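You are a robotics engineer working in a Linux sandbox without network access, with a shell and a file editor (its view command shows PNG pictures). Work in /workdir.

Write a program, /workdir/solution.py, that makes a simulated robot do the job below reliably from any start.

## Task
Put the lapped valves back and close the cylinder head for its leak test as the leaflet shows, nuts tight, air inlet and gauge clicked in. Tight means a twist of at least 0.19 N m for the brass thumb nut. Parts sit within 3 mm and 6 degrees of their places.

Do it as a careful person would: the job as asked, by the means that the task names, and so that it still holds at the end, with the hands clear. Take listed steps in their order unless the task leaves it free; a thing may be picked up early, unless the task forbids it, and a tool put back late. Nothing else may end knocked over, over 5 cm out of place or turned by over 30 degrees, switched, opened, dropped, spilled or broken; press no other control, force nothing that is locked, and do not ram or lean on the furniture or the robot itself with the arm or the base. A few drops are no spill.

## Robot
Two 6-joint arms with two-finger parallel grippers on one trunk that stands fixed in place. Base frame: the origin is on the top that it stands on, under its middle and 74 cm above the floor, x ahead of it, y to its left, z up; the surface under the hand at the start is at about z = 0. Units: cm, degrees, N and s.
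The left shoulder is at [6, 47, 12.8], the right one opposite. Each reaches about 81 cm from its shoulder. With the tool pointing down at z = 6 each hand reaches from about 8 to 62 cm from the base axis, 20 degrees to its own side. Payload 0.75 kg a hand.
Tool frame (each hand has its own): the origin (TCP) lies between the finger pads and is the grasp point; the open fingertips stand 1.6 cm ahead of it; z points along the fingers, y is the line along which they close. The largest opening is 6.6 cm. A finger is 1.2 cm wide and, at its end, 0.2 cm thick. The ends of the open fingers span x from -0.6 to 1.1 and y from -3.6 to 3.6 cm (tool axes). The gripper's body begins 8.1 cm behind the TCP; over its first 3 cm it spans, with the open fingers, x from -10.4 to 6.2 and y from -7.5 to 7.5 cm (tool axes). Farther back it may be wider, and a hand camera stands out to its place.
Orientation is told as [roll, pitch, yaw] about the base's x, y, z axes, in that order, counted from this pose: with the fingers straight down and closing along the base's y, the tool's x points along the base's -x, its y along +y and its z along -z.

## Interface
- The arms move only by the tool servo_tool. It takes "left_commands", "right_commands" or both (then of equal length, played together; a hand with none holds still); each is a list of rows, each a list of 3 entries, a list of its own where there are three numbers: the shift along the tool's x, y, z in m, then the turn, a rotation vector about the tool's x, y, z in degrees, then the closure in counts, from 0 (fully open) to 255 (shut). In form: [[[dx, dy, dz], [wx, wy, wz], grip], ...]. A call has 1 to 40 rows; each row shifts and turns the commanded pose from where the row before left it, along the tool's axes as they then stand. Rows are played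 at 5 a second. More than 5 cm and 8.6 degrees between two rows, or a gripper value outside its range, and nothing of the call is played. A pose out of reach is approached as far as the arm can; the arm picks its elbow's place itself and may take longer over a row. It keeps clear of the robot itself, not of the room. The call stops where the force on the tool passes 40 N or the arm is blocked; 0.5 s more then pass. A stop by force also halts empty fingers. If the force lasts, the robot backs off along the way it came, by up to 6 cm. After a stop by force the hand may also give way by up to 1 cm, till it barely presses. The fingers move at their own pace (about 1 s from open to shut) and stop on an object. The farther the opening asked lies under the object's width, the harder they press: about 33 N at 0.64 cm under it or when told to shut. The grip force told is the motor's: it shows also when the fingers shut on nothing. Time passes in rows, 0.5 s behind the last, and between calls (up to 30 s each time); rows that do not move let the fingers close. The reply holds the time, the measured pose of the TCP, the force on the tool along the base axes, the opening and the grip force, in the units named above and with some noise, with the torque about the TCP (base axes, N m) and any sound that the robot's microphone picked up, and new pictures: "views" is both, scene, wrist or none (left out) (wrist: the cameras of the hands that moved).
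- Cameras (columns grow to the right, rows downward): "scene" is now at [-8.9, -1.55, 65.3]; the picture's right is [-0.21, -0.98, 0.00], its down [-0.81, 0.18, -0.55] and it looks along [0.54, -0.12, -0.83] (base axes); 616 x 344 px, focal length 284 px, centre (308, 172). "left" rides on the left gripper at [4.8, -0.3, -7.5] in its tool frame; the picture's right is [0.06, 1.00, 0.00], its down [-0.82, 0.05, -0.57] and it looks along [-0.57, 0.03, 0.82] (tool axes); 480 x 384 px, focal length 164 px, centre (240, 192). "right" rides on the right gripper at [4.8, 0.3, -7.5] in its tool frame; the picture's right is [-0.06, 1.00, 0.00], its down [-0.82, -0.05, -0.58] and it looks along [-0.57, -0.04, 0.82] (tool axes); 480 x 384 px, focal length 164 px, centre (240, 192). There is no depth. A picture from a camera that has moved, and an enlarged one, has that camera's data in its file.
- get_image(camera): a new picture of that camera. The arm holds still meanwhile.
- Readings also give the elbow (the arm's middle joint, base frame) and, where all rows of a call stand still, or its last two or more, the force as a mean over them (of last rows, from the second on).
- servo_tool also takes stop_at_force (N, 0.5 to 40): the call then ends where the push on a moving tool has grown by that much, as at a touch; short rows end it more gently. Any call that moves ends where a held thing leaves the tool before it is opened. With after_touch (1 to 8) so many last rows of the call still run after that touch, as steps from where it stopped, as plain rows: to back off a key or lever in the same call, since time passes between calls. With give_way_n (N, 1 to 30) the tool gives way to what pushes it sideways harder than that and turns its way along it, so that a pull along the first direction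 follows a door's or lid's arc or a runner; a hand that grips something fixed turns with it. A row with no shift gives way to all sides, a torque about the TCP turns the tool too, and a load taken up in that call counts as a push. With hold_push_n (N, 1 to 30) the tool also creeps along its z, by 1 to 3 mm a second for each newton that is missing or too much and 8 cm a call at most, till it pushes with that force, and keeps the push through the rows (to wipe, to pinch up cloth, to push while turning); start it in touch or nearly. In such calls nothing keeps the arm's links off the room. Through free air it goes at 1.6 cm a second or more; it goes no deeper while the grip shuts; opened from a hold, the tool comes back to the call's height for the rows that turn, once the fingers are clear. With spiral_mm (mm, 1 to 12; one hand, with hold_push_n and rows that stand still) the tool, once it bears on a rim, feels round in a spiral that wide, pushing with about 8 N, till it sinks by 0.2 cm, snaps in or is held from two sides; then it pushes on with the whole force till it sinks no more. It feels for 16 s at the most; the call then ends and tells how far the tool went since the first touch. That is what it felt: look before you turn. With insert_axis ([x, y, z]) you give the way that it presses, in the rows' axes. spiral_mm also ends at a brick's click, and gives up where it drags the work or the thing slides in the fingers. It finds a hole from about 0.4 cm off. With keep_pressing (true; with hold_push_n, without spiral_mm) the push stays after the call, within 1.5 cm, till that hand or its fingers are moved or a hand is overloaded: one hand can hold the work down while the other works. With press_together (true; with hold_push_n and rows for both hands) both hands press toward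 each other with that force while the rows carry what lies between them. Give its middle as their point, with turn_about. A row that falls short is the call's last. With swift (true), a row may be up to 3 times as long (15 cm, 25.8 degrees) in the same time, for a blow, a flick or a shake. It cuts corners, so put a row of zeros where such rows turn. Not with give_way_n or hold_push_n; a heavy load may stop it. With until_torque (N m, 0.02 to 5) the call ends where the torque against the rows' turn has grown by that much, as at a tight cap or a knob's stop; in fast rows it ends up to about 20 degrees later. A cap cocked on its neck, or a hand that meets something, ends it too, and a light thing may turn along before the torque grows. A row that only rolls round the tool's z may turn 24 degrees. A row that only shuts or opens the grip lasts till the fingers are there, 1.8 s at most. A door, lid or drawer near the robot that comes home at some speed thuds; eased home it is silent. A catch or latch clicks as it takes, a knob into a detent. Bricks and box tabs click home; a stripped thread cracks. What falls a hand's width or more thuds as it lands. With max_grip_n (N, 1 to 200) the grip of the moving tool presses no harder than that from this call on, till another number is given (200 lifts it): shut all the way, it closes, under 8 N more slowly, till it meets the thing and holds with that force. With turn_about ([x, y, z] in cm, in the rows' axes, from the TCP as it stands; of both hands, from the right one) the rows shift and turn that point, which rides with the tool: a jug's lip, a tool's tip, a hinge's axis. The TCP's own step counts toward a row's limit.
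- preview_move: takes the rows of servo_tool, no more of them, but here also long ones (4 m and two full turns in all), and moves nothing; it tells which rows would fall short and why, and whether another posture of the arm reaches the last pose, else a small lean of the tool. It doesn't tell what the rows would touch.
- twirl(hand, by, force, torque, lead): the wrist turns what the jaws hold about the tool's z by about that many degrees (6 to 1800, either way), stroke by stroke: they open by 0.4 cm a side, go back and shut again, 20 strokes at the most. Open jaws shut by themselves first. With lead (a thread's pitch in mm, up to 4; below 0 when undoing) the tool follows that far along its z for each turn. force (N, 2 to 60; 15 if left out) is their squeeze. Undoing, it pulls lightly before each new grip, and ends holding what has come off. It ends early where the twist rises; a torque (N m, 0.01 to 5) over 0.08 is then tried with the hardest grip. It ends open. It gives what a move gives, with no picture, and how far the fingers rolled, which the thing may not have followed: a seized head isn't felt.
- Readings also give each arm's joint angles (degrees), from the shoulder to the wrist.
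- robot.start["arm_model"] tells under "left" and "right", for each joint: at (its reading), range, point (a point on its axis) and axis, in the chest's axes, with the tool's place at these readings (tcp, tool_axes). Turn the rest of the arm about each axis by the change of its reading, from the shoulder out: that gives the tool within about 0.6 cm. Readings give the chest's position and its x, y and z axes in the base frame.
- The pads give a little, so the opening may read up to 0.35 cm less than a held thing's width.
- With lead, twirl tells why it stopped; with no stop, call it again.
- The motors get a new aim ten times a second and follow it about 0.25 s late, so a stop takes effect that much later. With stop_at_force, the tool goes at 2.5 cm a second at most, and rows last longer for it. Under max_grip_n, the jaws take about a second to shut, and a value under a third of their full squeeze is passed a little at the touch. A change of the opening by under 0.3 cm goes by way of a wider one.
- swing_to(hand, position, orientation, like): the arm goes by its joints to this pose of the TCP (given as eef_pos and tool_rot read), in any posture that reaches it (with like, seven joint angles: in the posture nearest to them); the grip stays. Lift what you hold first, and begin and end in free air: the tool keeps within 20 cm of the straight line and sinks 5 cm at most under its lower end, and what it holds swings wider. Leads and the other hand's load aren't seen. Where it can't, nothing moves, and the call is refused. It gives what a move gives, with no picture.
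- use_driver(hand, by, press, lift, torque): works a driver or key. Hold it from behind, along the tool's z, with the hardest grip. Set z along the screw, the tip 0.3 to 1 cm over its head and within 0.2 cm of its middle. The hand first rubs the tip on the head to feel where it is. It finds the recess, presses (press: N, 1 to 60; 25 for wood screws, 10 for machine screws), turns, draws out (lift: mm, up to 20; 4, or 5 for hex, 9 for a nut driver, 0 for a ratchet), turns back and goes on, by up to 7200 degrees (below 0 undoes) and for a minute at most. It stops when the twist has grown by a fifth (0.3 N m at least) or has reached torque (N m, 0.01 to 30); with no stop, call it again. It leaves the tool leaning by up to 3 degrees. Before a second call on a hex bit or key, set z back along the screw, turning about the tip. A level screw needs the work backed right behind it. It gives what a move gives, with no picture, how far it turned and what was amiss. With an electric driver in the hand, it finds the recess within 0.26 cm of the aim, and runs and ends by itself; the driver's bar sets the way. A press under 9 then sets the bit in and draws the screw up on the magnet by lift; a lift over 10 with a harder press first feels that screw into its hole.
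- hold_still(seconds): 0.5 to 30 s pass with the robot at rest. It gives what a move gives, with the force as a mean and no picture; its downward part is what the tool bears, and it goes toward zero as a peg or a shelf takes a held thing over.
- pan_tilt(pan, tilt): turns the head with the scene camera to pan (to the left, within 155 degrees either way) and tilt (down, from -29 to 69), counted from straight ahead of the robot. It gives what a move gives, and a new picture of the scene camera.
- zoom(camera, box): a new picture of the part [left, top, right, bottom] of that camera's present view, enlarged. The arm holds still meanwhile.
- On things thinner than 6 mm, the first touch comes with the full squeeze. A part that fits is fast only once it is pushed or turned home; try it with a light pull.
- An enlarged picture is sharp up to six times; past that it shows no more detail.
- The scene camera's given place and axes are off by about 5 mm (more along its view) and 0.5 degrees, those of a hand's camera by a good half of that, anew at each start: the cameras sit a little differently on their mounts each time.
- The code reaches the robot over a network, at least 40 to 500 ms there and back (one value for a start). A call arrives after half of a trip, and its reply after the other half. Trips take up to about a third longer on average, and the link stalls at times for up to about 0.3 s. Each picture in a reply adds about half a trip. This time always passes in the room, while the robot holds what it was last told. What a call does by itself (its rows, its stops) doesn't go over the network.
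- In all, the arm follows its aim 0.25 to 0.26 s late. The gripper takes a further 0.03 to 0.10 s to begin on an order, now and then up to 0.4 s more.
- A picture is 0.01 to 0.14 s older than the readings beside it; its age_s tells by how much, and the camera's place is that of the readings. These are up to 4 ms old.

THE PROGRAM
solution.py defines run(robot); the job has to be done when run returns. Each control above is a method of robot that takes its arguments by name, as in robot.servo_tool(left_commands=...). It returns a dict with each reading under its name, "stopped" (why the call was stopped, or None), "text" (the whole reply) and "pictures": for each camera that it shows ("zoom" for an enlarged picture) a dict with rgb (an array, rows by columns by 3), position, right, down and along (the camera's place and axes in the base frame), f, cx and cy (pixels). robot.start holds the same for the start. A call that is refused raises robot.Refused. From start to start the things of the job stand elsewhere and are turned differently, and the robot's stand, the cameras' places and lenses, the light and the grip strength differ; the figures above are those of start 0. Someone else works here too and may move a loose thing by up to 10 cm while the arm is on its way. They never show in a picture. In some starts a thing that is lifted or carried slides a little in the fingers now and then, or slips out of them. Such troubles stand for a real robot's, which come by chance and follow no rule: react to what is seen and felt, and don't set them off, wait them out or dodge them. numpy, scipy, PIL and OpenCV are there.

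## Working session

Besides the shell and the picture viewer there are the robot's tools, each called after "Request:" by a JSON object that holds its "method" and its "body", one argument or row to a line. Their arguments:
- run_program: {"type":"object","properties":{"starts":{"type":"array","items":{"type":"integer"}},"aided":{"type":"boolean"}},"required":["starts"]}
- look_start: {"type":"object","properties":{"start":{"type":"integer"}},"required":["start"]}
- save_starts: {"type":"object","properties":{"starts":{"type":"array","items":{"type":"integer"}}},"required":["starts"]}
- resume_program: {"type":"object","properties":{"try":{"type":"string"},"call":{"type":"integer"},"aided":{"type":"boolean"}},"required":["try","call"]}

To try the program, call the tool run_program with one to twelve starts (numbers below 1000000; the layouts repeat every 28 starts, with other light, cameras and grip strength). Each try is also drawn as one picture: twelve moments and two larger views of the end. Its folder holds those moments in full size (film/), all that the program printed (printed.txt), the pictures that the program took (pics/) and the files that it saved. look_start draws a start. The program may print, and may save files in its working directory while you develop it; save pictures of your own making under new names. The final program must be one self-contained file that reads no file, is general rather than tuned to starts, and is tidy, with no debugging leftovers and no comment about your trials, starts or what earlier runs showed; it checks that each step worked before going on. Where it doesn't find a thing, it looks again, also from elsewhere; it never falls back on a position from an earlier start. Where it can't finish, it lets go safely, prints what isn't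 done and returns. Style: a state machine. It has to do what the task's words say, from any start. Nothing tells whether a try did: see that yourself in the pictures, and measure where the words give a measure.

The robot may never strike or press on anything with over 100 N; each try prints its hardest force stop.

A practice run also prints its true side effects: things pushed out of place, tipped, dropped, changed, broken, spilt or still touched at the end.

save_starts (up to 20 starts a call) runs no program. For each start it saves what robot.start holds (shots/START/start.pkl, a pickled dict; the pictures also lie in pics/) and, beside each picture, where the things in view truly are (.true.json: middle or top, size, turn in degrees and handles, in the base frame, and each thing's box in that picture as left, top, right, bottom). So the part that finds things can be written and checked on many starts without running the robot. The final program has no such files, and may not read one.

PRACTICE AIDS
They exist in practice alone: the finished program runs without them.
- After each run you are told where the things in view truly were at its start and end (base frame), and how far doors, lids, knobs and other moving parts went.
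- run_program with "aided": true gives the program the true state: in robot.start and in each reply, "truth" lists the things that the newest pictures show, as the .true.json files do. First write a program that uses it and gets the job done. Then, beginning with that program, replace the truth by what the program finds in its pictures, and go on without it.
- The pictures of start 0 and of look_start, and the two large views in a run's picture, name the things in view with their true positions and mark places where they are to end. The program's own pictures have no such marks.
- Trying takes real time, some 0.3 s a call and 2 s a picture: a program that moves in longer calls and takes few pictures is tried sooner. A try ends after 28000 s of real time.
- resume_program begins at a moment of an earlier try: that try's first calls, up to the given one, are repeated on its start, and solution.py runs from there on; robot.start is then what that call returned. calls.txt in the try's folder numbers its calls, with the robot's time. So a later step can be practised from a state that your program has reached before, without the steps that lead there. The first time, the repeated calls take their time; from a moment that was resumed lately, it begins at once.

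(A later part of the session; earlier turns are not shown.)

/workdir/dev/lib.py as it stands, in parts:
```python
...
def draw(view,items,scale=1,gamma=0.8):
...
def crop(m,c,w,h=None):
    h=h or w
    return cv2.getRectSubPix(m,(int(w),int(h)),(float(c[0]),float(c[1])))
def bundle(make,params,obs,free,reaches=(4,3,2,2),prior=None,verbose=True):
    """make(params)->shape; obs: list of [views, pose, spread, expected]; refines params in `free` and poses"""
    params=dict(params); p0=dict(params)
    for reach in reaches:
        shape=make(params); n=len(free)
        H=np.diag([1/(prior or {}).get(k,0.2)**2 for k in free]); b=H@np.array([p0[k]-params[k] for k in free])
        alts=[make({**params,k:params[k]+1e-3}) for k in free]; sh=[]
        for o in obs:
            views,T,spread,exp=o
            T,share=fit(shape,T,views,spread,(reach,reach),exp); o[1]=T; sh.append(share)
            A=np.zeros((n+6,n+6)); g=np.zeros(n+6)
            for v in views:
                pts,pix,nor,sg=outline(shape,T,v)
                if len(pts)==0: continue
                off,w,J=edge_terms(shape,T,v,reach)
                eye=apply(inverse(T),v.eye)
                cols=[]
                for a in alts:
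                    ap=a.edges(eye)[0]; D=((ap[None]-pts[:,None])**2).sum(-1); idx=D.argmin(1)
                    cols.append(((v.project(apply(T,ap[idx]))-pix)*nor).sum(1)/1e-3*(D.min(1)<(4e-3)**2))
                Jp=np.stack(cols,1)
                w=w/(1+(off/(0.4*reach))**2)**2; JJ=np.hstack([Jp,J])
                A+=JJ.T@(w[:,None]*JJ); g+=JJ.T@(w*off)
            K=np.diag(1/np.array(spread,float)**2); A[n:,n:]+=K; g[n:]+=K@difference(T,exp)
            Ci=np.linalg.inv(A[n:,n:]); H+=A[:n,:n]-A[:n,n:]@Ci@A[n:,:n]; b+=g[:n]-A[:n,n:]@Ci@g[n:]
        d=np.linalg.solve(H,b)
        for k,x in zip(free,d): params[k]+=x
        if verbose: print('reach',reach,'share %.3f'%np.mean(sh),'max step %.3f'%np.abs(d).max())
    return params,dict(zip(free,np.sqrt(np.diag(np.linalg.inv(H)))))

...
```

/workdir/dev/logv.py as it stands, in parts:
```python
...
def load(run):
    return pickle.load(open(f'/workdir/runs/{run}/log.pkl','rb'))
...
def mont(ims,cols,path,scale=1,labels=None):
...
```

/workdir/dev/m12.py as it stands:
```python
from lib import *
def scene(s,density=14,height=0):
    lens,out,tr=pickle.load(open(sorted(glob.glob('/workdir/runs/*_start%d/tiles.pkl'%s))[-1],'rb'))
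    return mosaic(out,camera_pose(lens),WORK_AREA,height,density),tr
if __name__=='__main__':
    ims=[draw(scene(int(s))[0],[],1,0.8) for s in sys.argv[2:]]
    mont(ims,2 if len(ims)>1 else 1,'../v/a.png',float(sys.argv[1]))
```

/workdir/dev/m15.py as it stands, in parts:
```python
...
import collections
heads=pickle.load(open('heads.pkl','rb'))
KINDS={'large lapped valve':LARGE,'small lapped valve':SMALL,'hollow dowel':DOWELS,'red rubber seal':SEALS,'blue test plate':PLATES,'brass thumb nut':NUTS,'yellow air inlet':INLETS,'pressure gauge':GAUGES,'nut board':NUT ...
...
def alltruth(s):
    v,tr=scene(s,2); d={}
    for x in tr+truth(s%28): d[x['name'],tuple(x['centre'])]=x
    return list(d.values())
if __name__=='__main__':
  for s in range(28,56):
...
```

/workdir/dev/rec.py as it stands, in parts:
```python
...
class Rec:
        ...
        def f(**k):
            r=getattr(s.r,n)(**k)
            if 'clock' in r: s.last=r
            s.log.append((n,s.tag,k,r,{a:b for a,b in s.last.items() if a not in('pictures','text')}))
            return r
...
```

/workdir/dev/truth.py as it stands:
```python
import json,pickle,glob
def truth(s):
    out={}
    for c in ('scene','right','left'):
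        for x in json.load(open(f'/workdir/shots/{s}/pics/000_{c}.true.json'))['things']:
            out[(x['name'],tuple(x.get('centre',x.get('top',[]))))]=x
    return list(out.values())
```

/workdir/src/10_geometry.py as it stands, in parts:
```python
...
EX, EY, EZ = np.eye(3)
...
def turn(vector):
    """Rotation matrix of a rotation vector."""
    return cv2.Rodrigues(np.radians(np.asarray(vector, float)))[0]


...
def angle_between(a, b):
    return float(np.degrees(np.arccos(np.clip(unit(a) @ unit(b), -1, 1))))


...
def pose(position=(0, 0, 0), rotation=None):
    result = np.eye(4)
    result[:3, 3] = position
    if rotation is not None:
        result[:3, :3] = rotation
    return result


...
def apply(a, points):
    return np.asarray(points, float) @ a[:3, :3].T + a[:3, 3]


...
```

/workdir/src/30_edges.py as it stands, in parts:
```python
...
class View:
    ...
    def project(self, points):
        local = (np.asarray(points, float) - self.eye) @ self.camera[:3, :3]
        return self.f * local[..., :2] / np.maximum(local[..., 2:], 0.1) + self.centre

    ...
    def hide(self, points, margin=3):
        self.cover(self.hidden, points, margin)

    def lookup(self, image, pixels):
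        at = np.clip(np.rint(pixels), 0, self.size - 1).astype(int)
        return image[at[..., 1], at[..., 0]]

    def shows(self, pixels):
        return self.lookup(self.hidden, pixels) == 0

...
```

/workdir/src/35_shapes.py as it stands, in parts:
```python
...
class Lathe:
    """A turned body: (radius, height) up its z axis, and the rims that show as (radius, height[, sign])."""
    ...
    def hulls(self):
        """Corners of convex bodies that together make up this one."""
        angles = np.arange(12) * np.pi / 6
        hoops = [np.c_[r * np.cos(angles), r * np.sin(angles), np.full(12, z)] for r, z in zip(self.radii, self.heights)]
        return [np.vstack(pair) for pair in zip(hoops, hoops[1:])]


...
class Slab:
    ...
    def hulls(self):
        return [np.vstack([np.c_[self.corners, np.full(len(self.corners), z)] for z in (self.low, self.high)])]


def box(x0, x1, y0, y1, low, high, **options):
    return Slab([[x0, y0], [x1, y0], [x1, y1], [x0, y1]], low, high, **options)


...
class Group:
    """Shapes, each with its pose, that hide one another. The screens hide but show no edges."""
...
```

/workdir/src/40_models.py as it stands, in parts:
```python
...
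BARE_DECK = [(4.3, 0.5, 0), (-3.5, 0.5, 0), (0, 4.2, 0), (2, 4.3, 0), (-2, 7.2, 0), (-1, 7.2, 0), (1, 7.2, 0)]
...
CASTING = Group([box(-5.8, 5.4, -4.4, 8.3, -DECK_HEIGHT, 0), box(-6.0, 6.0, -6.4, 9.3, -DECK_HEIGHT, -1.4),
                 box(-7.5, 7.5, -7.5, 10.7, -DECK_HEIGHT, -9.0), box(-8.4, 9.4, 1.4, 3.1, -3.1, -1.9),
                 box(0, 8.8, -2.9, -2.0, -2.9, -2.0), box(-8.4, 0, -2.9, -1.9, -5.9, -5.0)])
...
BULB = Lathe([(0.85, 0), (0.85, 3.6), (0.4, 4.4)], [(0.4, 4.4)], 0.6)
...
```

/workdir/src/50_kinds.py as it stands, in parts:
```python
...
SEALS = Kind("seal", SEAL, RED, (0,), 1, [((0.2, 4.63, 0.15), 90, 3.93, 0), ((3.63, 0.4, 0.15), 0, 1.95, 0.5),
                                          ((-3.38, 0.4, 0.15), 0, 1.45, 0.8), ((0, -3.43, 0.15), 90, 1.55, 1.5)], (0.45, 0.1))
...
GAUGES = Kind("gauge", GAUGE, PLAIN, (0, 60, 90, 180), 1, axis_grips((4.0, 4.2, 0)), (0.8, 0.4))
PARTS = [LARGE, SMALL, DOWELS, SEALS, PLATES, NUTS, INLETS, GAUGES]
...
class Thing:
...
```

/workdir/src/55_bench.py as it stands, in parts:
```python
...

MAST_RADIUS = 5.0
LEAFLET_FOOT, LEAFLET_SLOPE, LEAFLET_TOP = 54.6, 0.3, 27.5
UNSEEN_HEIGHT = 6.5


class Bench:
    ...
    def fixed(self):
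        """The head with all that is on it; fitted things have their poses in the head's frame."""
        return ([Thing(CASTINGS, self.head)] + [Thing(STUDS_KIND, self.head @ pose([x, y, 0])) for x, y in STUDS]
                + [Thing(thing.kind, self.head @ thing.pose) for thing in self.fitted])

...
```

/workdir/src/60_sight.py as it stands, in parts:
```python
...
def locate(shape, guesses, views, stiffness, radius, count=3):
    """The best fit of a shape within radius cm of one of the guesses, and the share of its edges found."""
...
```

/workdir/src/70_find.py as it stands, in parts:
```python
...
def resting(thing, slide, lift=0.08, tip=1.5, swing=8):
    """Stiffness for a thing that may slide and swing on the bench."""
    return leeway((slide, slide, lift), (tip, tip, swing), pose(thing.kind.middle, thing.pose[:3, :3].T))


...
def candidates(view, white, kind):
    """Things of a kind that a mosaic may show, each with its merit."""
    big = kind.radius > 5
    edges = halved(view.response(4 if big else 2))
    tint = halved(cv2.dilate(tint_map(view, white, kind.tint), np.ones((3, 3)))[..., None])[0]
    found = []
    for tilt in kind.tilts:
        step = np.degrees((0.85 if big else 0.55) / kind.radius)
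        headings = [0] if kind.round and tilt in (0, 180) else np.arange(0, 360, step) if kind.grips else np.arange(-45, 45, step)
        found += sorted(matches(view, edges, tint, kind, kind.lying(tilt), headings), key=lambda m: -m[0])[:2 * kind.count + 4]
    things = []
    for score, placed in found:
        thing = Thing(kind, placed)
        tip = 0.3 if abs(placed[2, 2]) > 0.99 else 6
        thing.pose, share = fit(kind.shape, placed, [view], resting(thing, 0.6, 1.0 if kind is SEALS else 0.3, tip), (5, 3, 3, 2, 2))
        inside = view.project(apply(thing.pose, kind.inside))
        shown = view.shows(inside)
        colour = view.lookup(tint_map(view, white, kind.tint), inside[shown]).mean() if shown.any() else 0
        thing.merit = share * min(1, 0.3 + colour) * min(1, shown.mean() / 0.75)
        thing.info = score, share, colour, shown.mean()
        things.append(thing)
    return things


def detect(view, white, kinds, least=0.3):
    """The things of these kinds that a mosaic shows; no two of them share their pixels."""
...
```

```bash
cd /workdir; python3 - <<'EOF'
s=open('src/40_models.py').read()
i=s.index('BULB = ')
s=s[:i]+'''BULB = Lathe([(0.9, 0), (0.9, 4.0), (0.4, 4.7)], [(0.4, 4.7)], 0.6)
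RIVET = Lathe([(0.8, 0), (0.8, 3.0)], [(0.8, 3.0)], 0.6)
BULB_BOARD = Group([box(-7.85, 3.85, -4.85, 4.85, 0, 0.5, pitch=0.4), box(3.85, 7.85, -4.85, 4.85, 0, 1.65, pitch=0.4)],
                   [(shape, pose([x, y, z])) for shape, x, z in [(BULB, -5.4, 0.5), (BULB, 0.1, 0.5), (RIVET, 5.8, 0)]
                    for y in (-2.5, 2.5)])
'''
s=s.replace("box(-7.5, 7.5, -7.5, 10.7,","box(-7.5, 7.5, -7.8, 10.8,")
open('src/40_models.py','w').write(s)
s=open('src/70_find.py').read()
s=s.replace("resting(thing, 0.6, 1.0 if kind is SEALS else 0.3, tip)","resting(thing, 0.6, 1.0 if kind is SEALS else 0.03, tip)")
open('src/70_find.py','w').write(s)
s=open('src/55_bench.py').read()
s=s.replace('''MAST_RADIUS = 5.0
''','''MAST_RADIUS = 5.0
ARM_BASE = Lathe([(11.1, 0), (11.1, 2.0), (7.2, 2.0), (7.2, 9.0), (5.5, 9.0), (5.5, 17.0)], [(11.1, 2)])
MAST = Lathe([(5.5, 0), (5.5, 1.5), (3.6, 1.5), (3.6, 45)], [(5.5, 1.5)])
''')
open('src/55_bench.py','w').write(s)
EOF
cd dev; cat > m18.py <<'EOF'
from m12 import *
from m15 import KINDS,alltruth
from multiprocessing import Pool
heads=pickle.load(open('heads.pkl','rb'))
def work(s):
    cv2.setNumThreads(1)
    v,_=scene(s); H=heads[s]; tr=[]
    for x in alltruth(s):
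        if KINDS.get(x['name']) in PARTS and not any(y['name']==x['name'] and np.linalg.norm(np.subtract(x['centre'],y['centre']))<0.5 for y in tr): tr.append(x)
    white=np.median(v.lookup(v.rgb,v.project(apply(H,BARE_DECK))),0)
    b=Bench(); b.head=H
    for t in b.fixed():
        for hull in t.kind.shape.hulls(): v.hide(apply(t.pose,hull),1)
    for hull in ARM_BASE.hulls()[2:]: v.hide(hull+[6,-47,0],1)
    for hull in MAST.hulls(): v.hide(hull,1)
    t0=time.time(); f=detect(v,white,PARTS,0.2); dt=time.time()-t0
    off=np.r_[H[:2,3]-[28.3,round((H[1,3]+15.2)/5)*5-15.2],0]
    out='%d %.0fs'%(s,dt); good=[]
    for x in tr:
        d=[np.linalg.norm((t.middle-off-x['centre'])[:2]) for t in f]; k=int(np.argmin(d))
        if d[k]<1.6:
            t=f.pop(k); tilt=angle_between(t.pose[:3,2],EZ); good.append((t.kind.name,t.merit,t.info))
            if t.kind is not KINDS[x['name']] or abs(tilt-x['tilt'])>15 or t.merit<0.45: out+='\n   ODD %s %s tilt %d as %s tilt %d %.2f %s'%(x['name'],x['centre'],x['tilt'],t.kind.name,tilt,t.merit,np.array(t.info))
        else: out+='\n   MISS %s %s %d shown %.1f'%(x['name'],x['centre'],x['tilt'],v.shows(v.project(np.array(x['centre'])+off+np.random.uniform(-.7,.7,(20,3)))).mean())
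    for t in f:
        if t.merit>0.33: out+='\n   FALSE %s %s tilt %d %.2f %s'%(t.kind.name,t.middle-off,angle_between(t.pose[:3,2],EZ),t.merit,np.array(t.info))
    return out,good
if __name__=='__main__':
    G=[]
    for o,g in Pool(2).imap(work,[int(a) for a in sys.argv[1:]] or range(28,56)): print(o); G+=g
    for k in PARTS: print(k.name,np.percentile([g[1] for g in G if g[0]==k.name],[0,10,50,90]),np.percentile([g[2][0] for g in G if g[0]==k.name],[0,10,50,90]))
EOF
OMP_NUM_THREADS=1 OPENBLAS_NUM_THREADS=1 python3 m18.py 28 29 30 31 32 33
```

```text
Traceback (most recent call last):
  File "/workdir/dev/m18.py", line 2, in <module>
    from m15 import KINDS,alltruth
  File "/workdir/dev/m15.py", line 4, in <module>
    KINDS={'large lapped valve':LARGE,'small lapped valve':SMALL,'hollow dowel':DOWELS,'red rubber seal':SEALS,'blue test plate':PLATES,'brass thumb nut':NUTS,'yellow air inlet':INLETS,'pressure gauge':GAUGES,'nut board':NUT_BOARDS,'valve block':VALVE_BLOCKS,'seal rest':SEAL_RESTS}
                                                                                                                                                                                                                             ^^^^^^^^^^
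NameError: name 'NUT_BOARDS' is not defined. Did you mean: 'NUT_BOARD'?
```

```bash
cd /workdir/dev; sed -i "s/,'nut board':NUT_BOARDS,'valve block':VALVE_BLOCKS,'seal rest':SEAL_RESTS}/,'nut board':BOARDS[0],'valve block':BOARDS[1]}/" m15.py sk.py; export OMP_NUM_THREADS=1 OPENBLAS_NUM_THREADS=1; time python3 m18.py
```

```text
28 7s
   ODD large lapped valve [8.8, -13.3, 0.7] tilt 82 as small valve tilt 85 0.52 [0.52 0.52 1.   1.  ]
   MISS small lapped valve [13.6, -4.0, 0.6] 83 shown 0.0
   MISS brass thumb nut [39.7, -21.3, 1.6] 0 shown 0.0
   FALSE dowel [25.09 27.99  0.59] tilt 91 0.40 [0.39 0.4  0.88 1.  ]
   FALSE dowel [ 56.48 -18.31   0.59] tilt 91 0.35 [0.46 0.35 1.   1.  ]
   FALSE thumb nut [ 41.59 -22.02   1.2 ] tilt 88 0.35 [0.2  0.42 0.8  0.62]
29 8s
   MISS large lapped valve [10.5, 9.8, 1.2] 88 shown 0.0
   FALSE dowel [ 56.03 -17.15   0.6 ] tilt 92 0.40 [0.48 0.4  1.   1.  ]
   FALSE large valve [25.6  27.78  3.4 ] tilt 179 0.35 [0.23 0.37 1.   0.71]
   FALSE dowel [56.5  -7.07  0.59] tilt 89 0.35 [0.4  0.35 1.   1.  ]
   FALSE large valve [ 33.46 -56.56   0.75] tilt 79 0.34 [0.33 0.34 0.76 1.  ]
30 8s
   MISS large lapped valve [13.9, -0.3, 0.7] 82 shown 0.0
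   ODD brass thumb nut [42.4, -43.2, 1.6] tilt 0 as thumb nut tilt 92 0.50 [0.38 0.5  1.   1.  ]
   MISS pressure gauge [20.8, -31.0, 2.5] 0 shown 1.0
   FALSE gauge [ 23.7  -33.32   1.67] tilt 65 0.44 [0.43 0.44 0.79 1.  ]
   FALSE dowel [ 55.45 -20.1    0.59] tilt 95 0.36 [0.4  0.36 1.   1.  ]
   FALSE dowel [25.69 16.89  0.59] tilt 91 0.36 [0.42 0.36 0.88 1.  ]
   FALSE dowel [ 33.14 -53.89   0.6 ] tilt 85 0.35 [0.38 0.35 0.77 1.  ]
   FALSE dowel [58.04 28.43  0.59] tilt 89 0.35 [0.42 0.35 0.99 1.  ]
   FALSE small valve [ 33.76 -61.48   0.66] tilt 83 0.34 [0.3  0.34 0.68 1.  ]
   FALSE dowel [51.13 13.35  0.59] tilt 93 0.33 [0.41 0.33 1.   1.  ]
31 7s
   MISS large lapped valve [16.7, -4.5, 0.7] 82 shown 0.0
   ODD brass thumb nut [38.9, -28.6, 1.6] tilt 0 as thumb nut tilt 0 0.25 [0.17 0.65 1.   0.29]
   FALSE dowel [22.48 27.57  0.58] tilt 93 0.49 [0.63 0.49 1.   1.  ]
   FALSE gauge [34.03 -3.06  2.1 ] tilt 89 0.48 [0.48 0.48 0.97 1.  ]
   FALSE dowel [55.01  5.44  0.6 ] tilt 93 0.43 [0.43 0.43 1.   1.  ]
   FALSE dowel [37.15 20.79  0.59] tilt 91 0.42 [0.58 0.42 1.   1.  ]
   FALSE dowel [56.06 19.96  0.6 ] tilt 88 0.41 [0.44 0.41 1.   1.  ]
   FALSE dowel [36.94 18.8   0.59] tilt 88 0.39 [0.45 0.39 1.   1.  ]
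   FALSE gauge [28.14 18.81  1.64] tilt 58 0.37 [0.33 0.37 0.96 1.  ]
   FALSE gauge [30.71 -3.04  2.1 ] tilt 89 0.37 [0.44 0.37 0.97 1.  ]
   FALSE small valve [39.73  0.72  0.68] tilt 89 0.37 [0.31 0.37 1.   1.  ]
   FALSE large valve [57.46 15.89  0.75] tilt 82 0.36 [0.34 0.36 1.   1.  ]
32 7s
   ODD large lapped valve [7.0, -13.9, 0.7] tilt 82 as small valve tilt 80 0.49 [0.48 0.49 1.   1.  ]
   MISS small lapped valve [19.4, -1.3, 1.0] 76 shown 0.0
   ODD pressure gauge [16.3, -31.1, 2.1] tilt 90 as dowel tilt 91 0.32 [0.45 0.46 0.4  1.  ]
   FALSE dowel [ 15.63 -32.91   0.59] tilt 90 0.54 [0.56 0.54 1.   1.  ]
   FALSE dowel [ 16.65 -34.14   0.6 ] tilt 90 0.49 [0.55 0.49 0.78 1.  ]
   FALSE gauge [33.92  6.96  2.13] tilt 82 0.45 [0.26 0.45 0.9  1.  ]
   FALSE dowel [36.38 29.24  0.59] tilt 90 0.43 [0.41 0.43 1.   0.96]
   FALSE dowel [ 54.92 -25.12   0.59] tilt 92 0.41 [0.42 0.41 1.   1.  ]
33 7s
   MISS large lapped valve [16.0, 8.3, 0.7] 82 shown 0.0
   MISS pressure gauge [38.3, -17.7, 1.5] 62 shown 0.0
   FALSE dowel [ 56.01 -22.07   0.6 ] tilt 91 0.40 [0.46 0.4  1.   1.  ]
   FALSE small valve [26.   27.56  3.4 ] tilt 179 0.33 [0.22 0.33 1.   0.88]
34 7s
   MISS small lapped valve [12.5, -2.4, 0.6] 83 shown 0.0
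   MISS hollow dowel [24.0, 6.2, 1.8] 0 shown 0.0
   MISS hollow dowel [18.9, -1.3, 1.0] 0 shown 0.0
   ODD pressure gauge [18.2, -16.1, 2.5] tilt 0 as gauge tilt 0 0.40 [0.25 0.51 0.79 0.58]
   FALSE dowel [ 55.74 -14.14   0.6 ] tilt 94 0.38 [0.42 0.38 1.   1.  ]
   FALSE large valve [ 33.65 -56.5    0.75] tilt 82 0.35 [0.34 0.35 0.87 1.  ]
   FALSE dowel [25.3  27.25  0.59] tilt 89 0.35 [0.4  0.35 0.86 1.  ]
   FALSE dowel [25.6  22.38  0.6 ] tilt 85 0.35 [0.4  0.35 0.97 1.  ]
   FALSE dowel [60.4  -6.06  0.6 ] tilt 92 0.33 [0.4  0.33 1.   0.96]
35 7s
   MISS large lapped valve [31.0, 8.3, 0.7] 82 shown 1.0
   MISS small lapped valve [40.9, -8.5, 0.6] 83 shown 0.3
   MISS brass thumb nut [13.2, -1.9, 1.6] 0 shown 0.0
   MISS yellow air inlet [41.7, -14.7, 2.2] 0 shown 0.2
   MISS pressure gauge [26.6, -25.4, 1.8] 53 shown 1.0
   MISS hollow dowel [12.2, 14.2, 1.0] 0 shown 0.2
   FALSE dowel [ 54.2  -16.66   0.6 ] tilt 86 0.39 [0.43 0.39 1.   1.  ]
   FALSE dowel [59.24 -8.61  0.6 ] tilt 90 0.37 [0.46 0.37 1.   1.  ]
36 7s
   MISS brass thumb nut [38.9, -7.4, 1.6] 0 shown 0.0
   MISS yellow air inlet [38.7, -14.4, 0.7] 90 shown 0.0
   MISS pressure gauge [11.4, 1.6, 2.5] 0 shown 0.0
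   FALSE dowel [55.89 -8.28  0.6 ] tilt 96 0.39 [0.49 0.39 1.   1.  ]
   FALSE small valve [ 26.49 -64.     3.4 ] tilt 179 0.34 [0.24 0.39 0.84 0.67]
   FALSE large valve [ 33.01 -51.6    0.75] tilt 79 0.34 [0.35 0.34 0.76 1.  ]
37 7s
   ODD large lapped valve [6.3, -16.1, 0.7] tilt 82 as small valve tilt 83 0.45 [0.56 0.45 0.93 1.  ]
   MISS small lapped valve [10.2, -2.4, 0.6] 83 shown 0.0
   ODD pressure gauge [41.4, -5.6, 2.5] tilt 0 as gauge tilt 0 0.43 [0.56 0.43 0.81 1.  ]
   MISS hollow dowel [12.1, 7.0, 1.0] 0 shown 0.0
   FALSE dowel [ 54.88 -17.15   0.59] tilt 93 0.39 [0.43 0.39 1.   1.  ]
38 7s
   MISS large lapped valve [11.5, 0.3, 0.7] 82 shown 0.0
   MISS hollow dowel [40.9, -21.9, 1.0] 0 shown 0.6
   MISS pressure gauge [36.7, -13.2, 2.5] 0 shown 0.0
   FALSE dowel [ 54.89 -12.09   0.59] tilt 86 0.37 [0.48 0.37 1.   1.  ]
   FALSE dowel [59.51 -4.08  0.6 ] tilt 90 0.37 [0.44 0.37 1.   1.  ]
   FALSE large valve [25.88 27.34  3.4 ] tilt 179 0.34 [0.25 0.36 0.99 0.71]
   FALSE large valve [ 33.22 -55.75   0.75] tilt 80 0.34 [0.33 0.34 0.84 1.  ]
39 7s
   MISS large lapped valve [12.3, 9.5, 0.7] 82 shown 0.0
   MISS small lapped valve [12.4, -6.9, 0.6] 83 shown 1.0
   FALSE dowel [ 57.19 -12.38   0.6 ] tilt 87 0.38 [0.44 0.38 1.   1.  ]
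   FALSE large valve [25.43 27.74  3.4 ] tilt 179 0.34 [0.26 0.36 0.99 0.71]
   FALSE dowel [ 18.83 -66.09   0.6 ] tilt 90 0.33 [0.39 0.33 0.99 1.  ]
40 7s
   MISS small lapped valve [42.2, -11.9, 0.6] 83 shown 1.0
   MISS hollow dowel [37.7, -12.8, 1.0] 0 shown 0.0
   MISS pressure gauge [37.7, 1.1, 2.5] 0 shown 1.0
   FALSE dowel [40.6   0.14  0.59] tilt 90 0.44 [0.46 0.44 1.   1.  ]
   FALSE gauge [41.45  1.19  1.65] tilt 62 0.42 [0.31 0.42 0.88 1.  ]
   FALSE small valve [ 26.55 -62.78   3.4 ] tilt 179 0.37 [0.29 0.37 0.85 0.79]
   FALSE dowel [ 55.38 -10.02   0.6 ] tilt 88 0.36 [0.46 0.36 1.   1.  ]
   FALSE dowel [ 56.76 -62.98   0.6 ] tilt 89 0.34 [0.43 0.34 0.97 1.  ]
   FALSE large valve [ 32.98 -50.76   0.75] tilt 79 0.34 [0.35 0.34 0.83 1.  ]
41 6s
   MISS large lapped valve [34.7, 1.4, 1.6] 97 shown 1.0
   MISS small lapped valve [7.1, 6.9, 0.6] 83 shown 0.0
   MISS hollow dowel [38.6, -5.7, 1.0] 0 shown 0.0
   MISS brass thumb nut [24.7, 2.1, 1.6] 0 shown 0.0
   MISS brass thumb nut [16.5, -2.2, 1.6] 0 shown 0.0
   MISS yellow air inlet [40.0, -12.9, 2.2] 0 shown 0.1
   FALSE dowel [ 57.51 -12.05   0.59] tilt 95 0.39 [0.46 0.39 1.   1.  ]
   FALSE small valve [ 27.21 -64.42   3.4 ] tilt 179 0.34 [0.22 0.38 0.71 0.67]
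   FALSE small valve [ 33.95 -52.34   0.66] tilt 83 0.34 [0.28 0.34 0.74 1.  ]
42 7s
   MISS hollow dowel [10.6, 8.4, 1.0] 0 shown 0.0
   ODD yellow air inlet [17.9, -10.3, 0.7] tilt 90 as air inlet tilt 87 0.36 [0.43 0.36 0.82 1.  ]
   MISS hollow dowel [14.7, -2.0, 1.0] 0 shown 0.0
   FALSE dowel [ 56.8  -14.29   0.59] tilt 94 0.39 [0.49 0.39 1.   1.  ]
   FALSE large valve [25.28 27.72  3.4 ] tilt 179 0.34 [0.32 0.34 1.   0.96]
43 7s
   MISS large lapped valve [15.1, -4.1, 0.7] 82 shown 0.0
   MISS small lapped valve [35.9, -12.0, 1.4] 97 shown 0.0
   MISS hollow dowel [22.0, 12.2, 1.0] 0 shown 0.0
   MISS pressure gauge [41.0, -34.8, 2.1] 90 shown 1.0
   FALSE dowel [ 41.56 -37.05   0.59] tilt 86 0.50 [0.52 0.5  1.   1.  ]
   FALSE dowel [ 42.92 -38.17   0.6 ] tilt 86 0.45 [0.63 0.45 0.9  1.  ]
   FALSE dowel [ 55.82 -20.27   0.59] tilt 93 0.41 [0.46 0.41 1.   1.  ]
   FALSE dowel [25.38 17.41  0.6 ] tilt 90 0.35 [0.41 0.35 0.96 1.  ]
   FALSE dowel [25.41 22.69  0.59] tilt 94 0.34 [0.4  0.34 1.   1.  ]
44 7s
   MISS large lapped valve [13.0, -4.9, 0.7] 82 shown 0.1
   MISS small lapped valve [29.3, 6.5, 0.6] 83 shown 0.2
   MISS hollow dowel [20.1, 5.4, 1.0] 0 shown 0.0
   MISS brass thumb nut [38.0, -34.6, 1.6] 0 shown 0.0
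   FALSE dowel [55.94 -8.59  0.6 ] tilt 95 0.42 [0.41 0.42 1.   1.  ]
   FALSE dowel [57.7  -7.23  1.  ] tilt 0 0.39 [0.32 0.39 1.   1.  ]
   FALSE dowel [51.33  8.91  0.6 ] tilt 93 0.38 [0.4  0.38 1.   1.  ]
   FALSE dowel [54.96 16.37  0.59] tilt 89 0.36 [0.42 0.36 1.   1.  ]
45 7s
   MISS small lapped valve [11.7, -3.4, 0.6] 83 shown 0.0
   FALSE dowel [ 53.8  -19.19   0.6 ] tilt 94 0.40 [0.43 0.4  1.   1.  ]
   FALSE dowel [ 59.07 -11.47   0.6 ] tilt 91 0.38 [0.44 0.38 1.   1.  ]
   FALSE dowel [58.41  2.91  1.  ] tilt 0 0.37 [0.32 0.37 1.   1.  ]
   FALSE dowel [25.2  17.62  0.59] tilt 90 0.36 [0.42 0.36 1.   1.  ]
   FALSE small valve [ 11.72 -38.36   0.66] tilt 82 0.34 [0.31 0.34 0.87 1.  ]
46 7s
   MISS large lapped valve [15.7, 15.0, 0.7] 82 shown 0.0
   MISS brass thumb nut [37.0, -11.9, 1.6] 0 shown 0.0
   MISS brass thumb nut [15.2, -3.9, 1.6] 0 shown 0.0
   ODD pressure gauge [39.6, -37.9, 2.5] tilt 0 as gauge tilt 0 0.43 [0.49 0.43 0.79 1.  ]
   FALSE dowel [ 58.74 -34.18   0.6 ] tilt 96 0.41 [0.61 0.41 1.   1.  ]
   FALSE dowel [ 56.04 -14.38   0.6 ] tilt 91 0.38 [0.45 0.38 1.   1.  ]
   FALSE dowel [ 58.78 -30.52   0.59] tilt 90 0.35 [0.43 0.35 1.   1.  ]
   FALSE small valve [ 58.13 -33.01   0.66] tilt 83 0.34 [0.34 0.34 0.81 0.96]
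47 7s
   ODD large lapped valve [5.8, -17.3, 0.7] tilt 82 as small valve tilt 83 0.45 [0.56 0.45 0.99 1.  ]
   MISS small lapped valve [13.8, 8.5, 0.7] 83 shown 0.0
   MISS brass thumb nut [22.7, -0.5, 1.6] 0 shown 0.0
   FALSE dowel [54.65 -8.67  0.59] tilt 87 0.37 [0.46 0.37 1.   1.  ]
   FALSE large valve [25.46 27.39  3.4 ] tilt 179 0.33 [0.33 0.33 1.   0.96]
   FALSE dowel [25.5  22.47  0.59] tilt 94 0.33 [0.42 0.33 0.96 1.  ]
48 7s
   MISS large lapped valve [19.7, 9.4, 1.2] 88 shown 0.0
   MISS hollow dowel [14.1, 3.4, 1.0] 0 shown 0.0
   ODD yellow air inlet [40.1, -9.4, 2.2] tilt 0 as air inlet tilt 0 0.39 [0.22 0.71 0.79 0.42]
   FALSE dowel [ 53.7  -12.62   0.6 ] tilt 89 0.42 [0.43 0.42 0.85 1.  ]
   FALSE dowel [ 55.85 -14.24   0.59] tilt 94 0.39 [0.48 0.39 1.   1.  ]
   FALSE gauge [ 32.29 -41.94   1.64] tilt 57 0.34 [0.31 0.34 0.96 1.  ]
49 7s
   MISS large lapped valve [8.5, 7.1, 0.7] 82 shown 0.0
   MISS small lapped valve [10.0, -8.2, 0.6] 83 shown 1.0
   MISS hollow dowel [22.5, 11.8, 1.8] 0 shown 0.0
   ODD brass thumb nut [19.8, -17.2, 1.6] tilt 0 as thumb nut tilt 0 0.34 [0.2  0.51 1.   0.5 ]
   FALSE dowel [ 57.44 -16.65   0.6 ] tilt 84 0.44 [0.45 0.44 1.   1.  ]
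   FALSE dowel [ 57.59 -20.09   0.59] tilt 86 0.42 [0.64 0.42 1.   1.  ]
   FALSE dowel [ 57.71 -22.6    0.6 ] tilt 89 0.40 [0.53 0.4  1.   1.  ]
   FALSE dowel [ 59.3  -20.39   0.6 ] tilt 92 0.36 [0.5  0.36 1.   1.  ]
   FALSE large valve [ 33.85 -56.45   0.75] tilt 82 0.34 [0.33 0.34 0.81 1.  ]
   FALSE large valve [25.49 27.12  3.4 ] tilt 179 0.34 [0.3  0.34 1.   0.75]
   FALSE dowel [ 19.22 -65.7    0.6 ] tilt 88 0.33 [0.46 0.33 1.   1.  ]
50 7s
   MISS small lapped valve [28.4, -23.3, 1.4] 97 shown 0.0
   MISS hollow dowel [20.7, 15.7, 1.8] 0 shown 0.5
   MISS yellow air inlet [37.7, -19.1, 2.2] 0 shown 0.0
   MISS hollow dowel [9.7, -2.7, 1.0] 0 shown 0.0
   FALSE dowel [ 55.7  -15.01   0.59] tilt 94 0.40 [0.46 0.4  1.   1.  ]
   FALSE dowel [24.81 27.38  0.59] tilt 92 0.38 [0.39 0.38 0.94 1.  ]
   FALSE dowel [58.85  7.24  1.  ] tilt 0 0.36 [0.34 0.36 1.   1.  ]
   FALSE dowel [ 57.27 -21.37   0.6 ] tilt 89 0.34 [0.39 0.34 1.   1.  ]
   FALSE dowel [25.19 22.47  0.59] tilt 94 0.33 [0.4  0.33 1.   1.  ]
51 7s
   ODD small lapped valve [42.9, -7.3, 0.6] tilt 83 as small valve tilt 84 0.41 [0.43 0.41 0.94 1.  ]
   MISS hollow dowel [18.1, -0.1, 1.0] 0 shown 0.0
   ODD blue test plate [45.5, -23.1, 1.4] tilt 0 as plate tilt 0 0.43 [0.29 0.64 0.37 0.92]
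   MISS pressure gauge [36.5, -11.9, 2.5] 0 shown 0.0
   FALSE dowel [ 55.5  -15.22   0.6 ] tilt 94 0.40 [0.45 0.4  1.   1.  ]
   FALSE small valve [25.91 27.22  3.4 ] tilt 179 0.36 [0.23 0.36 1.   0.88]
   FALSE dowel [ 33.2 -57.9   0.6] tilt 86 0.33 [0.39 0.33 0.75 1.  ]
52 7s
   ODD small lapped valve [32.5, 17.2, 0.6] tilt 83 as small valve tilt 81 0.44 [0.49 0.44 0.86 1.  ]
   FALSE dowel [ 56.52 -10.67   0.6 ] tilt 95 0.38 [0.46 0.38 1.   1.  ]
   FALSE dowel [23.2  25.19  0.59] tilt 94 0.33 [0.41 0.33 1.   1.  ]
53 7s
   MISS small lapped valve [26.5, 5.1, 0.6] 83 shown 0.0
   MISS hollow dowel [12.8, 6.7, 1.8] 0 shown 0.0
   MISS brass thumb nut [39.9, -14.8, 1.6] 0 shown 0.1
   FALSE dowel [ 56.92 -13.86   0.6 ] tilt 95 0.39 [0.49 0.39 1.   1.  ]
   FALSE dowel [25.9  22.66  0.6 ] tilt 94 0.34 [0.4  0.34 0.93 1.  ]
   FALSE dowel [57.91 -3.78  0.59] tilt 89 0.34 [0.41 0.34 1.   1.  ]
   FALSE large valve [ 33.21 -56.7    0.75] tilt 81 0.34 [0.34 0.34 0.85 1.  ]
   FALSE small valve [26.16 27.99  3.4 ] tilt 179 0.34 [0.2  0.38 1.   0.67]
54 7s
   MISS hollow dowel [23.9, -1.0, 1.0] 0 shown 0.0
   ODD hollow dowel [50.8, 15.2, 1.0] tilt 0 as dowel tilt 0 0.35 [0.52 0.35 0.98 1.  ]
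   MISS brass thumb nut [42.8, -13.9, 1.6] 0 shown 0.1
   ODD pressure gauge [18.7, -8.9, 2.5] tilt 0 as gauge tilt 179 0.40 [0.15 0.45 0.71 0.67]
   FALSE dowel [ 56.29 -19.43   0.59] tilt 92 0.39 [0.43 0.39 1.   1.  ]
   FALSE large valve [ 33.7  -57.33   0.75] tilt 80 0.36 [0.31 0.36 0.86 1.  ]
   FALSE thumb nut [ 44.71 -14.55   1.2 ] tilt 88 0.36 [0.22 0.36 0.84 0.79]
   FALSE dowel [ 33.26 -50.06   0.6 ] tilt 87 0.33 [0.38 0.33 0.82 1.  ]
55 7s
   MISS large lapped valve [42.3, -6.4, 0.7] 82 shown 1.0
   MISS hollow dowel [10.9, -1.7, 1.0] 0 shown 0.0
   MISS hollow dowel [24.5, 11.6, 1.8] 0 shown 0.0
   FALSE dowel [ 56.03 -15.     0.59] tilt 94 0.41 [0.47 0.41 1.   1.  ]
   FALSE dowel [ 33.71 -50.04   0.6 ] tilt 87 0.36 [0.39 0.36 0.76 1.  ]
   FALSE dowel [24.96 22.63  0.59] tilt 94 0.34 [0.41 0.34 0.98 1.  ]
large valve [0.46 0.47 0.52 0.55] [0.37 0.4  0.45 0.52]
small valve [0.41 0.45 0.51 0.62] [0.4  0.42 0.48 0.56]
dowel [0.32 0.47 0.63 0.69] [0.35 0.44 0.56 0.68]
seal [0.48 0.72 0.81 0.85] [0.27 0.59 0.61 0.63]
plate [0.43 0.52 0.69 0.75] [0.2  0.23 0.37 0.41]
thumb nut [0.25 0.53 0.6  0.67] [0.17 0.4  0.66 0.75]
air inlet [0.36 0.56 0.65 0.69] [0.22 0.39 0.53 0.59]
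gauge [0.4  0.42 0.6  0.66] [0.15 0.23 0.49 0.57]
real	1m43.063s
user	3m19.733s
sys	0m2.624s
```

```bash
cd /workdir/dev; cat > m19.py <<'EOF'
from m12 import *
from m15 import KINDS,alltruth
heads=pickle.load(open('heads.pkl','rb'))
def best(s,name,idx=0):
    v,_=scene(s); H=heads[s]; off=np.r_[H[:2,3]-[28.3,round((H[1,3]+15.2)/5)*5-15.2],0]
    xs=[x for x in alltruth(s) if name in x['name']]; x=xs[idx] if idx>=0 else max(xs,key=lambda x:x['tilt']); k=KINDS[x['name']]
    gs=[]
    for a in (range(0,360,10) if x['tilt']>5 and x['tilt']<175 else [0]):
        R=turn(EZ*a)@turn(EY*x['tilt']); gs.append(pose(np.array(x['centre'])+off-R@k.middle,R))
    r=[locate(k.shape,[g],[v],resting(Thing(k,g),0.7,0.1,2),0.8,1) for g in gs]
    T,sh=max(r,key=lambda a:a[1]); return v,k,T,sh
if __name__=='__main__':
  ims=[];lab=[]
  for s,n,i in [(30,'gauge',0),(40,'gauge',0),(46,'gauge',0),(32,'gauge',0),(43,'gauge',0),(52,'gauge',0),(35,'gauge',0),(42,'inlet',0),(41,'thumb',-1),(35,'thumb',-1),(35,'large',0),(39,'small',0),(41,'large',0),(55,'large',0),(49,'small',0),(40,'small',0)]:
    v,k,T,sh=best(s,n,i); c=v.project(apply(T,k.middle))
    for items in ([],[(k.shape,T)]):
        ims.append(crop(draw(v,items,2),(c+.5)*2,220)); lab.append('%d %.2f'%(s,sh))
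  mont(ims,8,'../v/a.png',1,lab)
EOF
python3 m19.py
```

```text
(no output)
```

View /workdir/v/a.png

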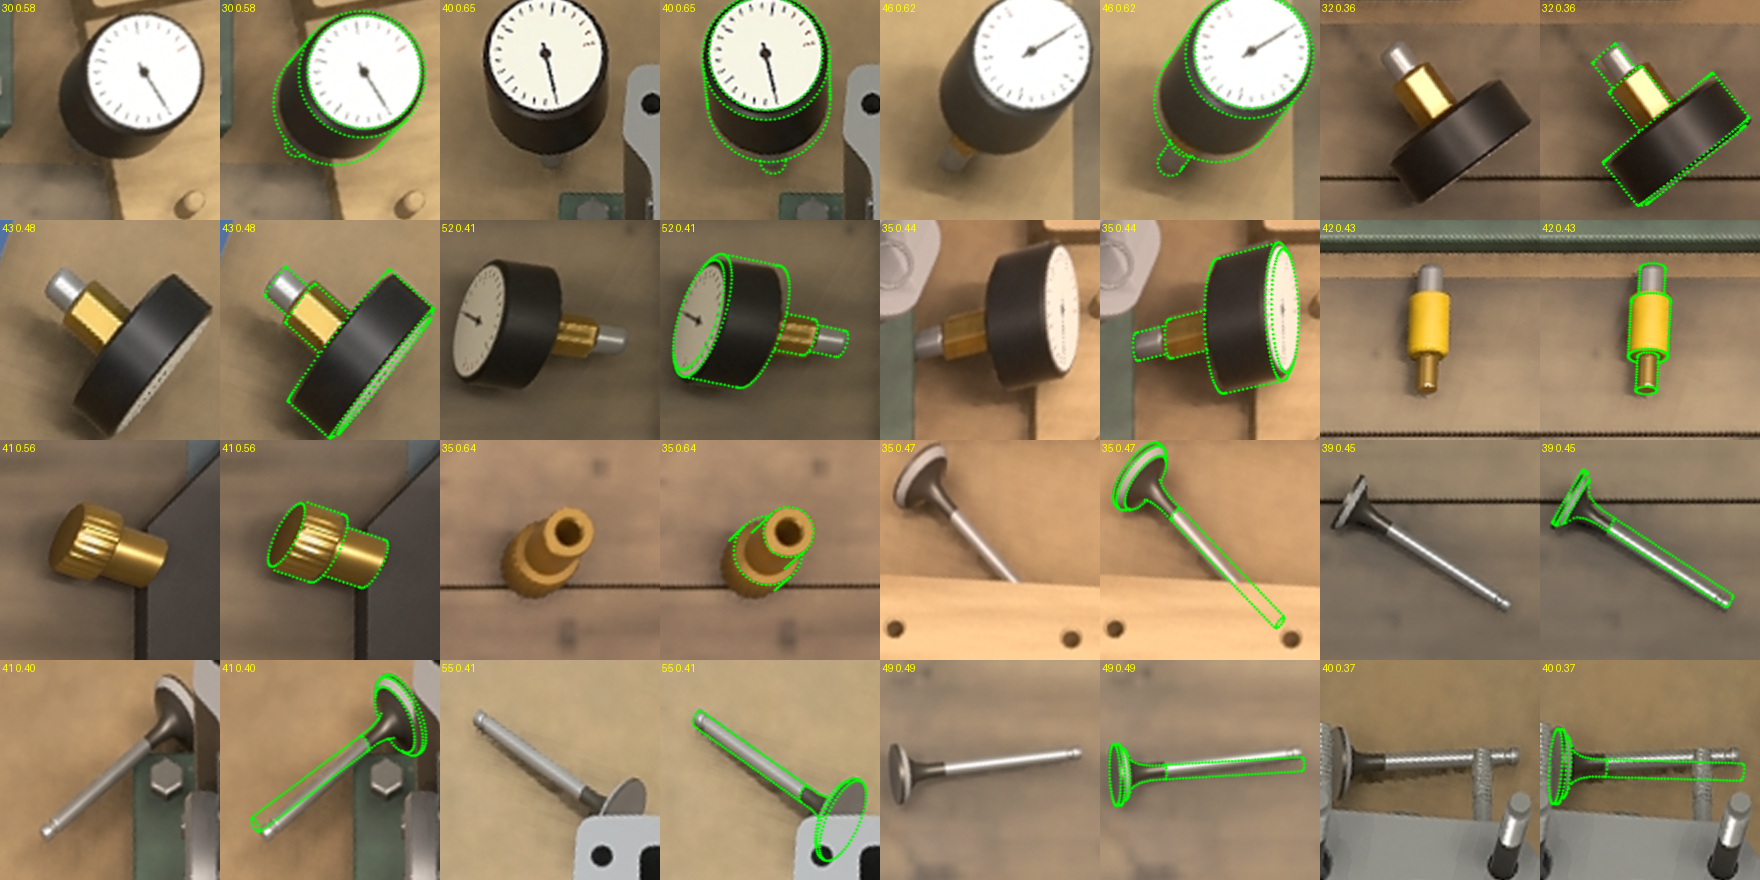

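```bash
cd /workdir/dev; sed -i 's|K=np.diag(1/np.array(spread,float)\*\*2);|K=spread;|' lib.py; cat > m20.py <<'EOF'
from m19 import *
def gauge(p): return Lathe([(p['rs'], 0), (p['rs'], p['z1']), (p['rh'], p['z1']), (p['rh'], p['z2']), (p['R'], p['z2']), (p['R'], p['z3']), (p['rf'], 5)],
              [(p['rs']-0.05, 0), (p['rh'], p['z1']), (p['R'], p['z2']), (p['R'], p['z3']), (p['rf'], 5, -1)])
P=dict(rs=.45,z1=1.15,rh=.66,z2=3.3,R=2.1,z3=4.86,rf=1.875); obs=[]
GAUGES.shape=gauge(P)
for s in (30,40,46,32,43,52,35,28,29,36,39,48,49,55):
    v,k,T,sh=best(s,'gauge'); print('%.2f'%sh,end=' '); obs.append([[v],T,resting(Thing(k,T),1,0.3,1 if abs(T[2,2])>.9 else 5),T])
P,sd=bundle(gauge,P,obs,list(P),(4,3,2,2,2)); print({k:round(v,3) for k,v in P.items()})
ims=[]
for (v,),T,_,_ in obs[:8]:
    c=v.project(apply(T,k.middle)); ims.append(crop(draw(v,[(gauge(P),T)],2),(c+.5)*2,220))
mont(ims,8,'../v/a.png',1)
EOF
python3 m20.py; ls ../runs/024_start0 ../runs/013_start0 | head -70 | tr '\n' ' '
```

```text
0.70 0.79 0.71 0.33 0.48 0.58 0.49 0.65 0.69 0.74 0.68 0.77 0.64 0.66 reach 4 share 0.616 max step 0.089
reach 3 share 0.659 max step 0.036
reach 2 share 0.679 max step 0.008
reach 2 share 0.682 max step 0.007
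reach 2 share 0.682 max step 0.006
{'rs': np.float64(0.441), 'z1': np.float64(1.201), 'rh': np.float64(0.674), 'z2': np.float64(3.164), 'R': np.float64(2.07), 'z3': np.float64(4.801), 'rf': np.float64(1.877)}
../runs/013_start0: calls.txt d000_look.jpg d001_look2.jpg d002_held.jpg d003_site.jpg d004_low.jpg d005_site.jpg d006_look.jpg d007_look2.jpg d008_held.jpg d009_site.jpg d010_low.jpg d011_site.jpg d012_look.jpg d013_look2.jpg d014_held.jpg d015_site.jpg d016_low.jpg d017_site.jpg d018_look.jpg d019_look2.jpg d020_held.jpg d021_site.jpg d022_low.jpg d023_site.jpg extra.pkl film film.png log.pkl pics printed.txt solution.py  ../runs/024_start0: calls.txt d000_look.jpg d001_look2.jpg d002_held.jpg d003_site.jpg d004_low.jpg d005_site.jpg d006_look.jpg d007_look2.jpg d008_held.jpg d009_site.jpg d010_low.jpg d011_site.jpg extra.pkl film film.png log.pkl pics printed.txt solution.py 
```

View /workdir/v/a.png

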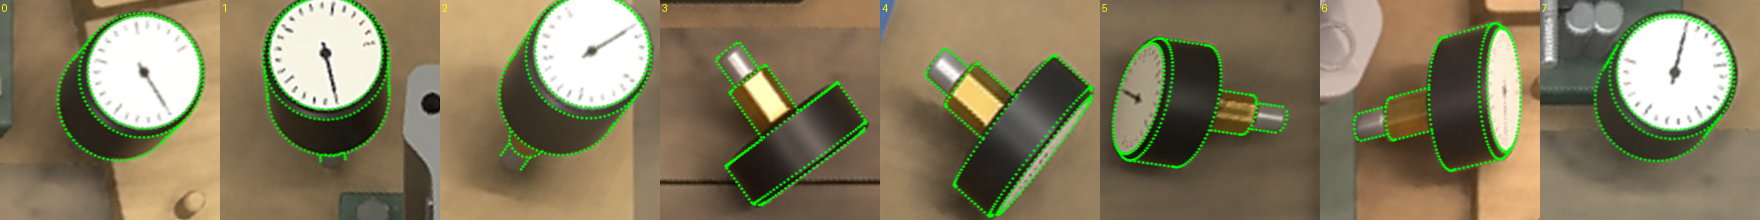

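```bash
cd /workdir; grep -E "TRUTH|snap" runs/024_start0/printed.txt | cut -c1-200; echo; tail -32 runs/023_start0/printed.txt | cut -c1-260
```

```text
     ['heard: snap']
     ['heard: snap']
  TRUTH blue test plate [28.5, -14.1, 11.9] 0 -90.0
  TRUTH yellow air inlet [28.4, -17.0, 14.4] 0 80.0
  TRUTH pressure gauge [28.4, -13.6, 14.7] 0 -15.0

    [([25.6, -18.1, 14.0], 179.0)]
 roll -320 q5 -159.5 tip [-0.06  0.01  2.47] F [1.7 1.2 2.9] T [-0.09, 0.18, -0.02] gap 2.92 0.1 3.8s []
 roll 320 q5 159.1 tip [ 0.04 -0.01  2.21] F [ 6.4  8.4 -0.9] T [-0.11, -0.13, 0.04] gap 2.27 15.7 5.0s []
    [([25.6, -18.1, 13.9], -143.0)]
 roll -320 q5 -159.5 tip [-0.04 -0.2   2.35] F [ 0.2 -0.4 -2. ] T [-0.06, 0.08, -0.02] gap 2.99 0.1 3.8s []
 roll 320 q5 159.4 tip [-0.   -0.19  2.33] F [ 1.4  1.4 -1.7] T [0.11, -0.31, 0.12] gap 2.29 18.8 5.0s []
    [([25.6, -18.1, 13.8], -104.0)]
 roll -320 q5 -159.3 tip [-0.08 -0.17  2.37] F [ 2.8  4.2 -1.5] T [-0.12, 0.18, -0.02] gap 2.98 0.1 3.8s []
 roll 320 q5 159.8 tip [ 0.06 -0.07  2.32] F [ 4.   5.6 -0.1] T [0.03, 0.05, 0.05] gap 2.27 15.1 5.1s []
    [([25.6, -18.1, 13.7], -58.0)]
 roll -320 q5 -159.5 tip [-0.13 -0.16  2.41] F [ 2.2  3.3 -1.7] T [-0.03, -0.13, 0.05] gap 2.97 0.1 3.9s []
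 roll 320 q5 159.3 tip [ 0.02 -0.1   2.36] F [ 0.3  2.4 -0.5] T [0.08, -0.13, 0.03] gap 2.26 14.4 3.8s []
    [([25.6, -18.1, 13.6], -22.0)]
 roll -320 q5 -159.6 tip [-0.02 -0.15  2.37] F [ 2.3  3.2 -0.9] T [-0.09, 0.04, 0.01] gap 2.96 0.1 3.7s []
 roll 320 q5 159.5 tip [ 0.01 -0.1   2.34] F [1.5 2.4 0. ] T [0.19, -0.17, 0.05] gap 2.29 19.1 5.0s []
    [([25.6, -18.1, 13.4], 17.0)]
 roll -320 q5 -159.4 tip [-0.03 -0.14  2.36] F [ 3.2  5.7 -0.8] T [-0.06, 0.0, 0.02] gap 2.98 0.1 3.9s []
 roll 320 q5 159.6 tip [ 0.01 -0.1   2.36] F [2.  1.5 0.8] T [0.13, -0.13, 0.02] gap 2.25 15.4 4.6s []
    [([25.6, -18.1, 13.3], 64.0)]
 roll -320 q5 -159.6 tip [-0.06 -0.14  2.39] F [ 1.3  2.5 -1. ] T [-0.02, 0.07, -0.01] gap 2.97 0.0 3.8s []
 roll 320 q5 -13.3 tip [ 0.   -0.11  2.4 ] F [0.2 2.7 2.1] T [-0.27, 0.13, -0.17] gap 2.25 17.8 3.2s ['stopped in row 8 (right hand): the torque grew by the amount asked; the commanded pose is now the measured one']
    [([25.6, -18.1, 13.3], -62.0)]
 roll 4 q5 -12.0 tip [-0.01 -0.11  2.4 ] F [ 0.2 -1.7  0.4] T [0.15, 0.01, 0.22] gap 2.25 17.9 0.9s []
    [([25.6, -18.1, 13.3], -62.0)]
 roll 4 q5 -8.1 tip [-0.01 -0.11  2.39] F [-0.5 -0.9  0.5] T [0.23, -0.09, 0.31] gap 2.25 17.8 0.8s []
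    [([25.6, -18.1, 13.3], -62.0)]
 roll 4 q5 -4.2 tip [-0.04 -0.13  2.39] F [1.  1.3 2. ] T [0.22, -0.1, 0.3] gap 2.28 18.8 0.9s []
    [([25.6, -18.1, 13.3], -63.0)]
 roll 4 q5 -0.7 tip [-0.05 -0.13  2.39] F [-0.9 -2.9  0.8] T [0.07, -0.07, 0.35] gap 2.26 32.0 1.3s []
    [([25.6, -18.1, 13.3], -66.0)]
 roll 4 q5 3.3 tip [-0.07 -0.21  2.4 ] F [-1.7 -3.6  1.2] T [0.28, -0.07, 0.37] gap 2.27 32.4 0.9s []
    [([25.6, -18.1, 13.3], -66.0)]
```

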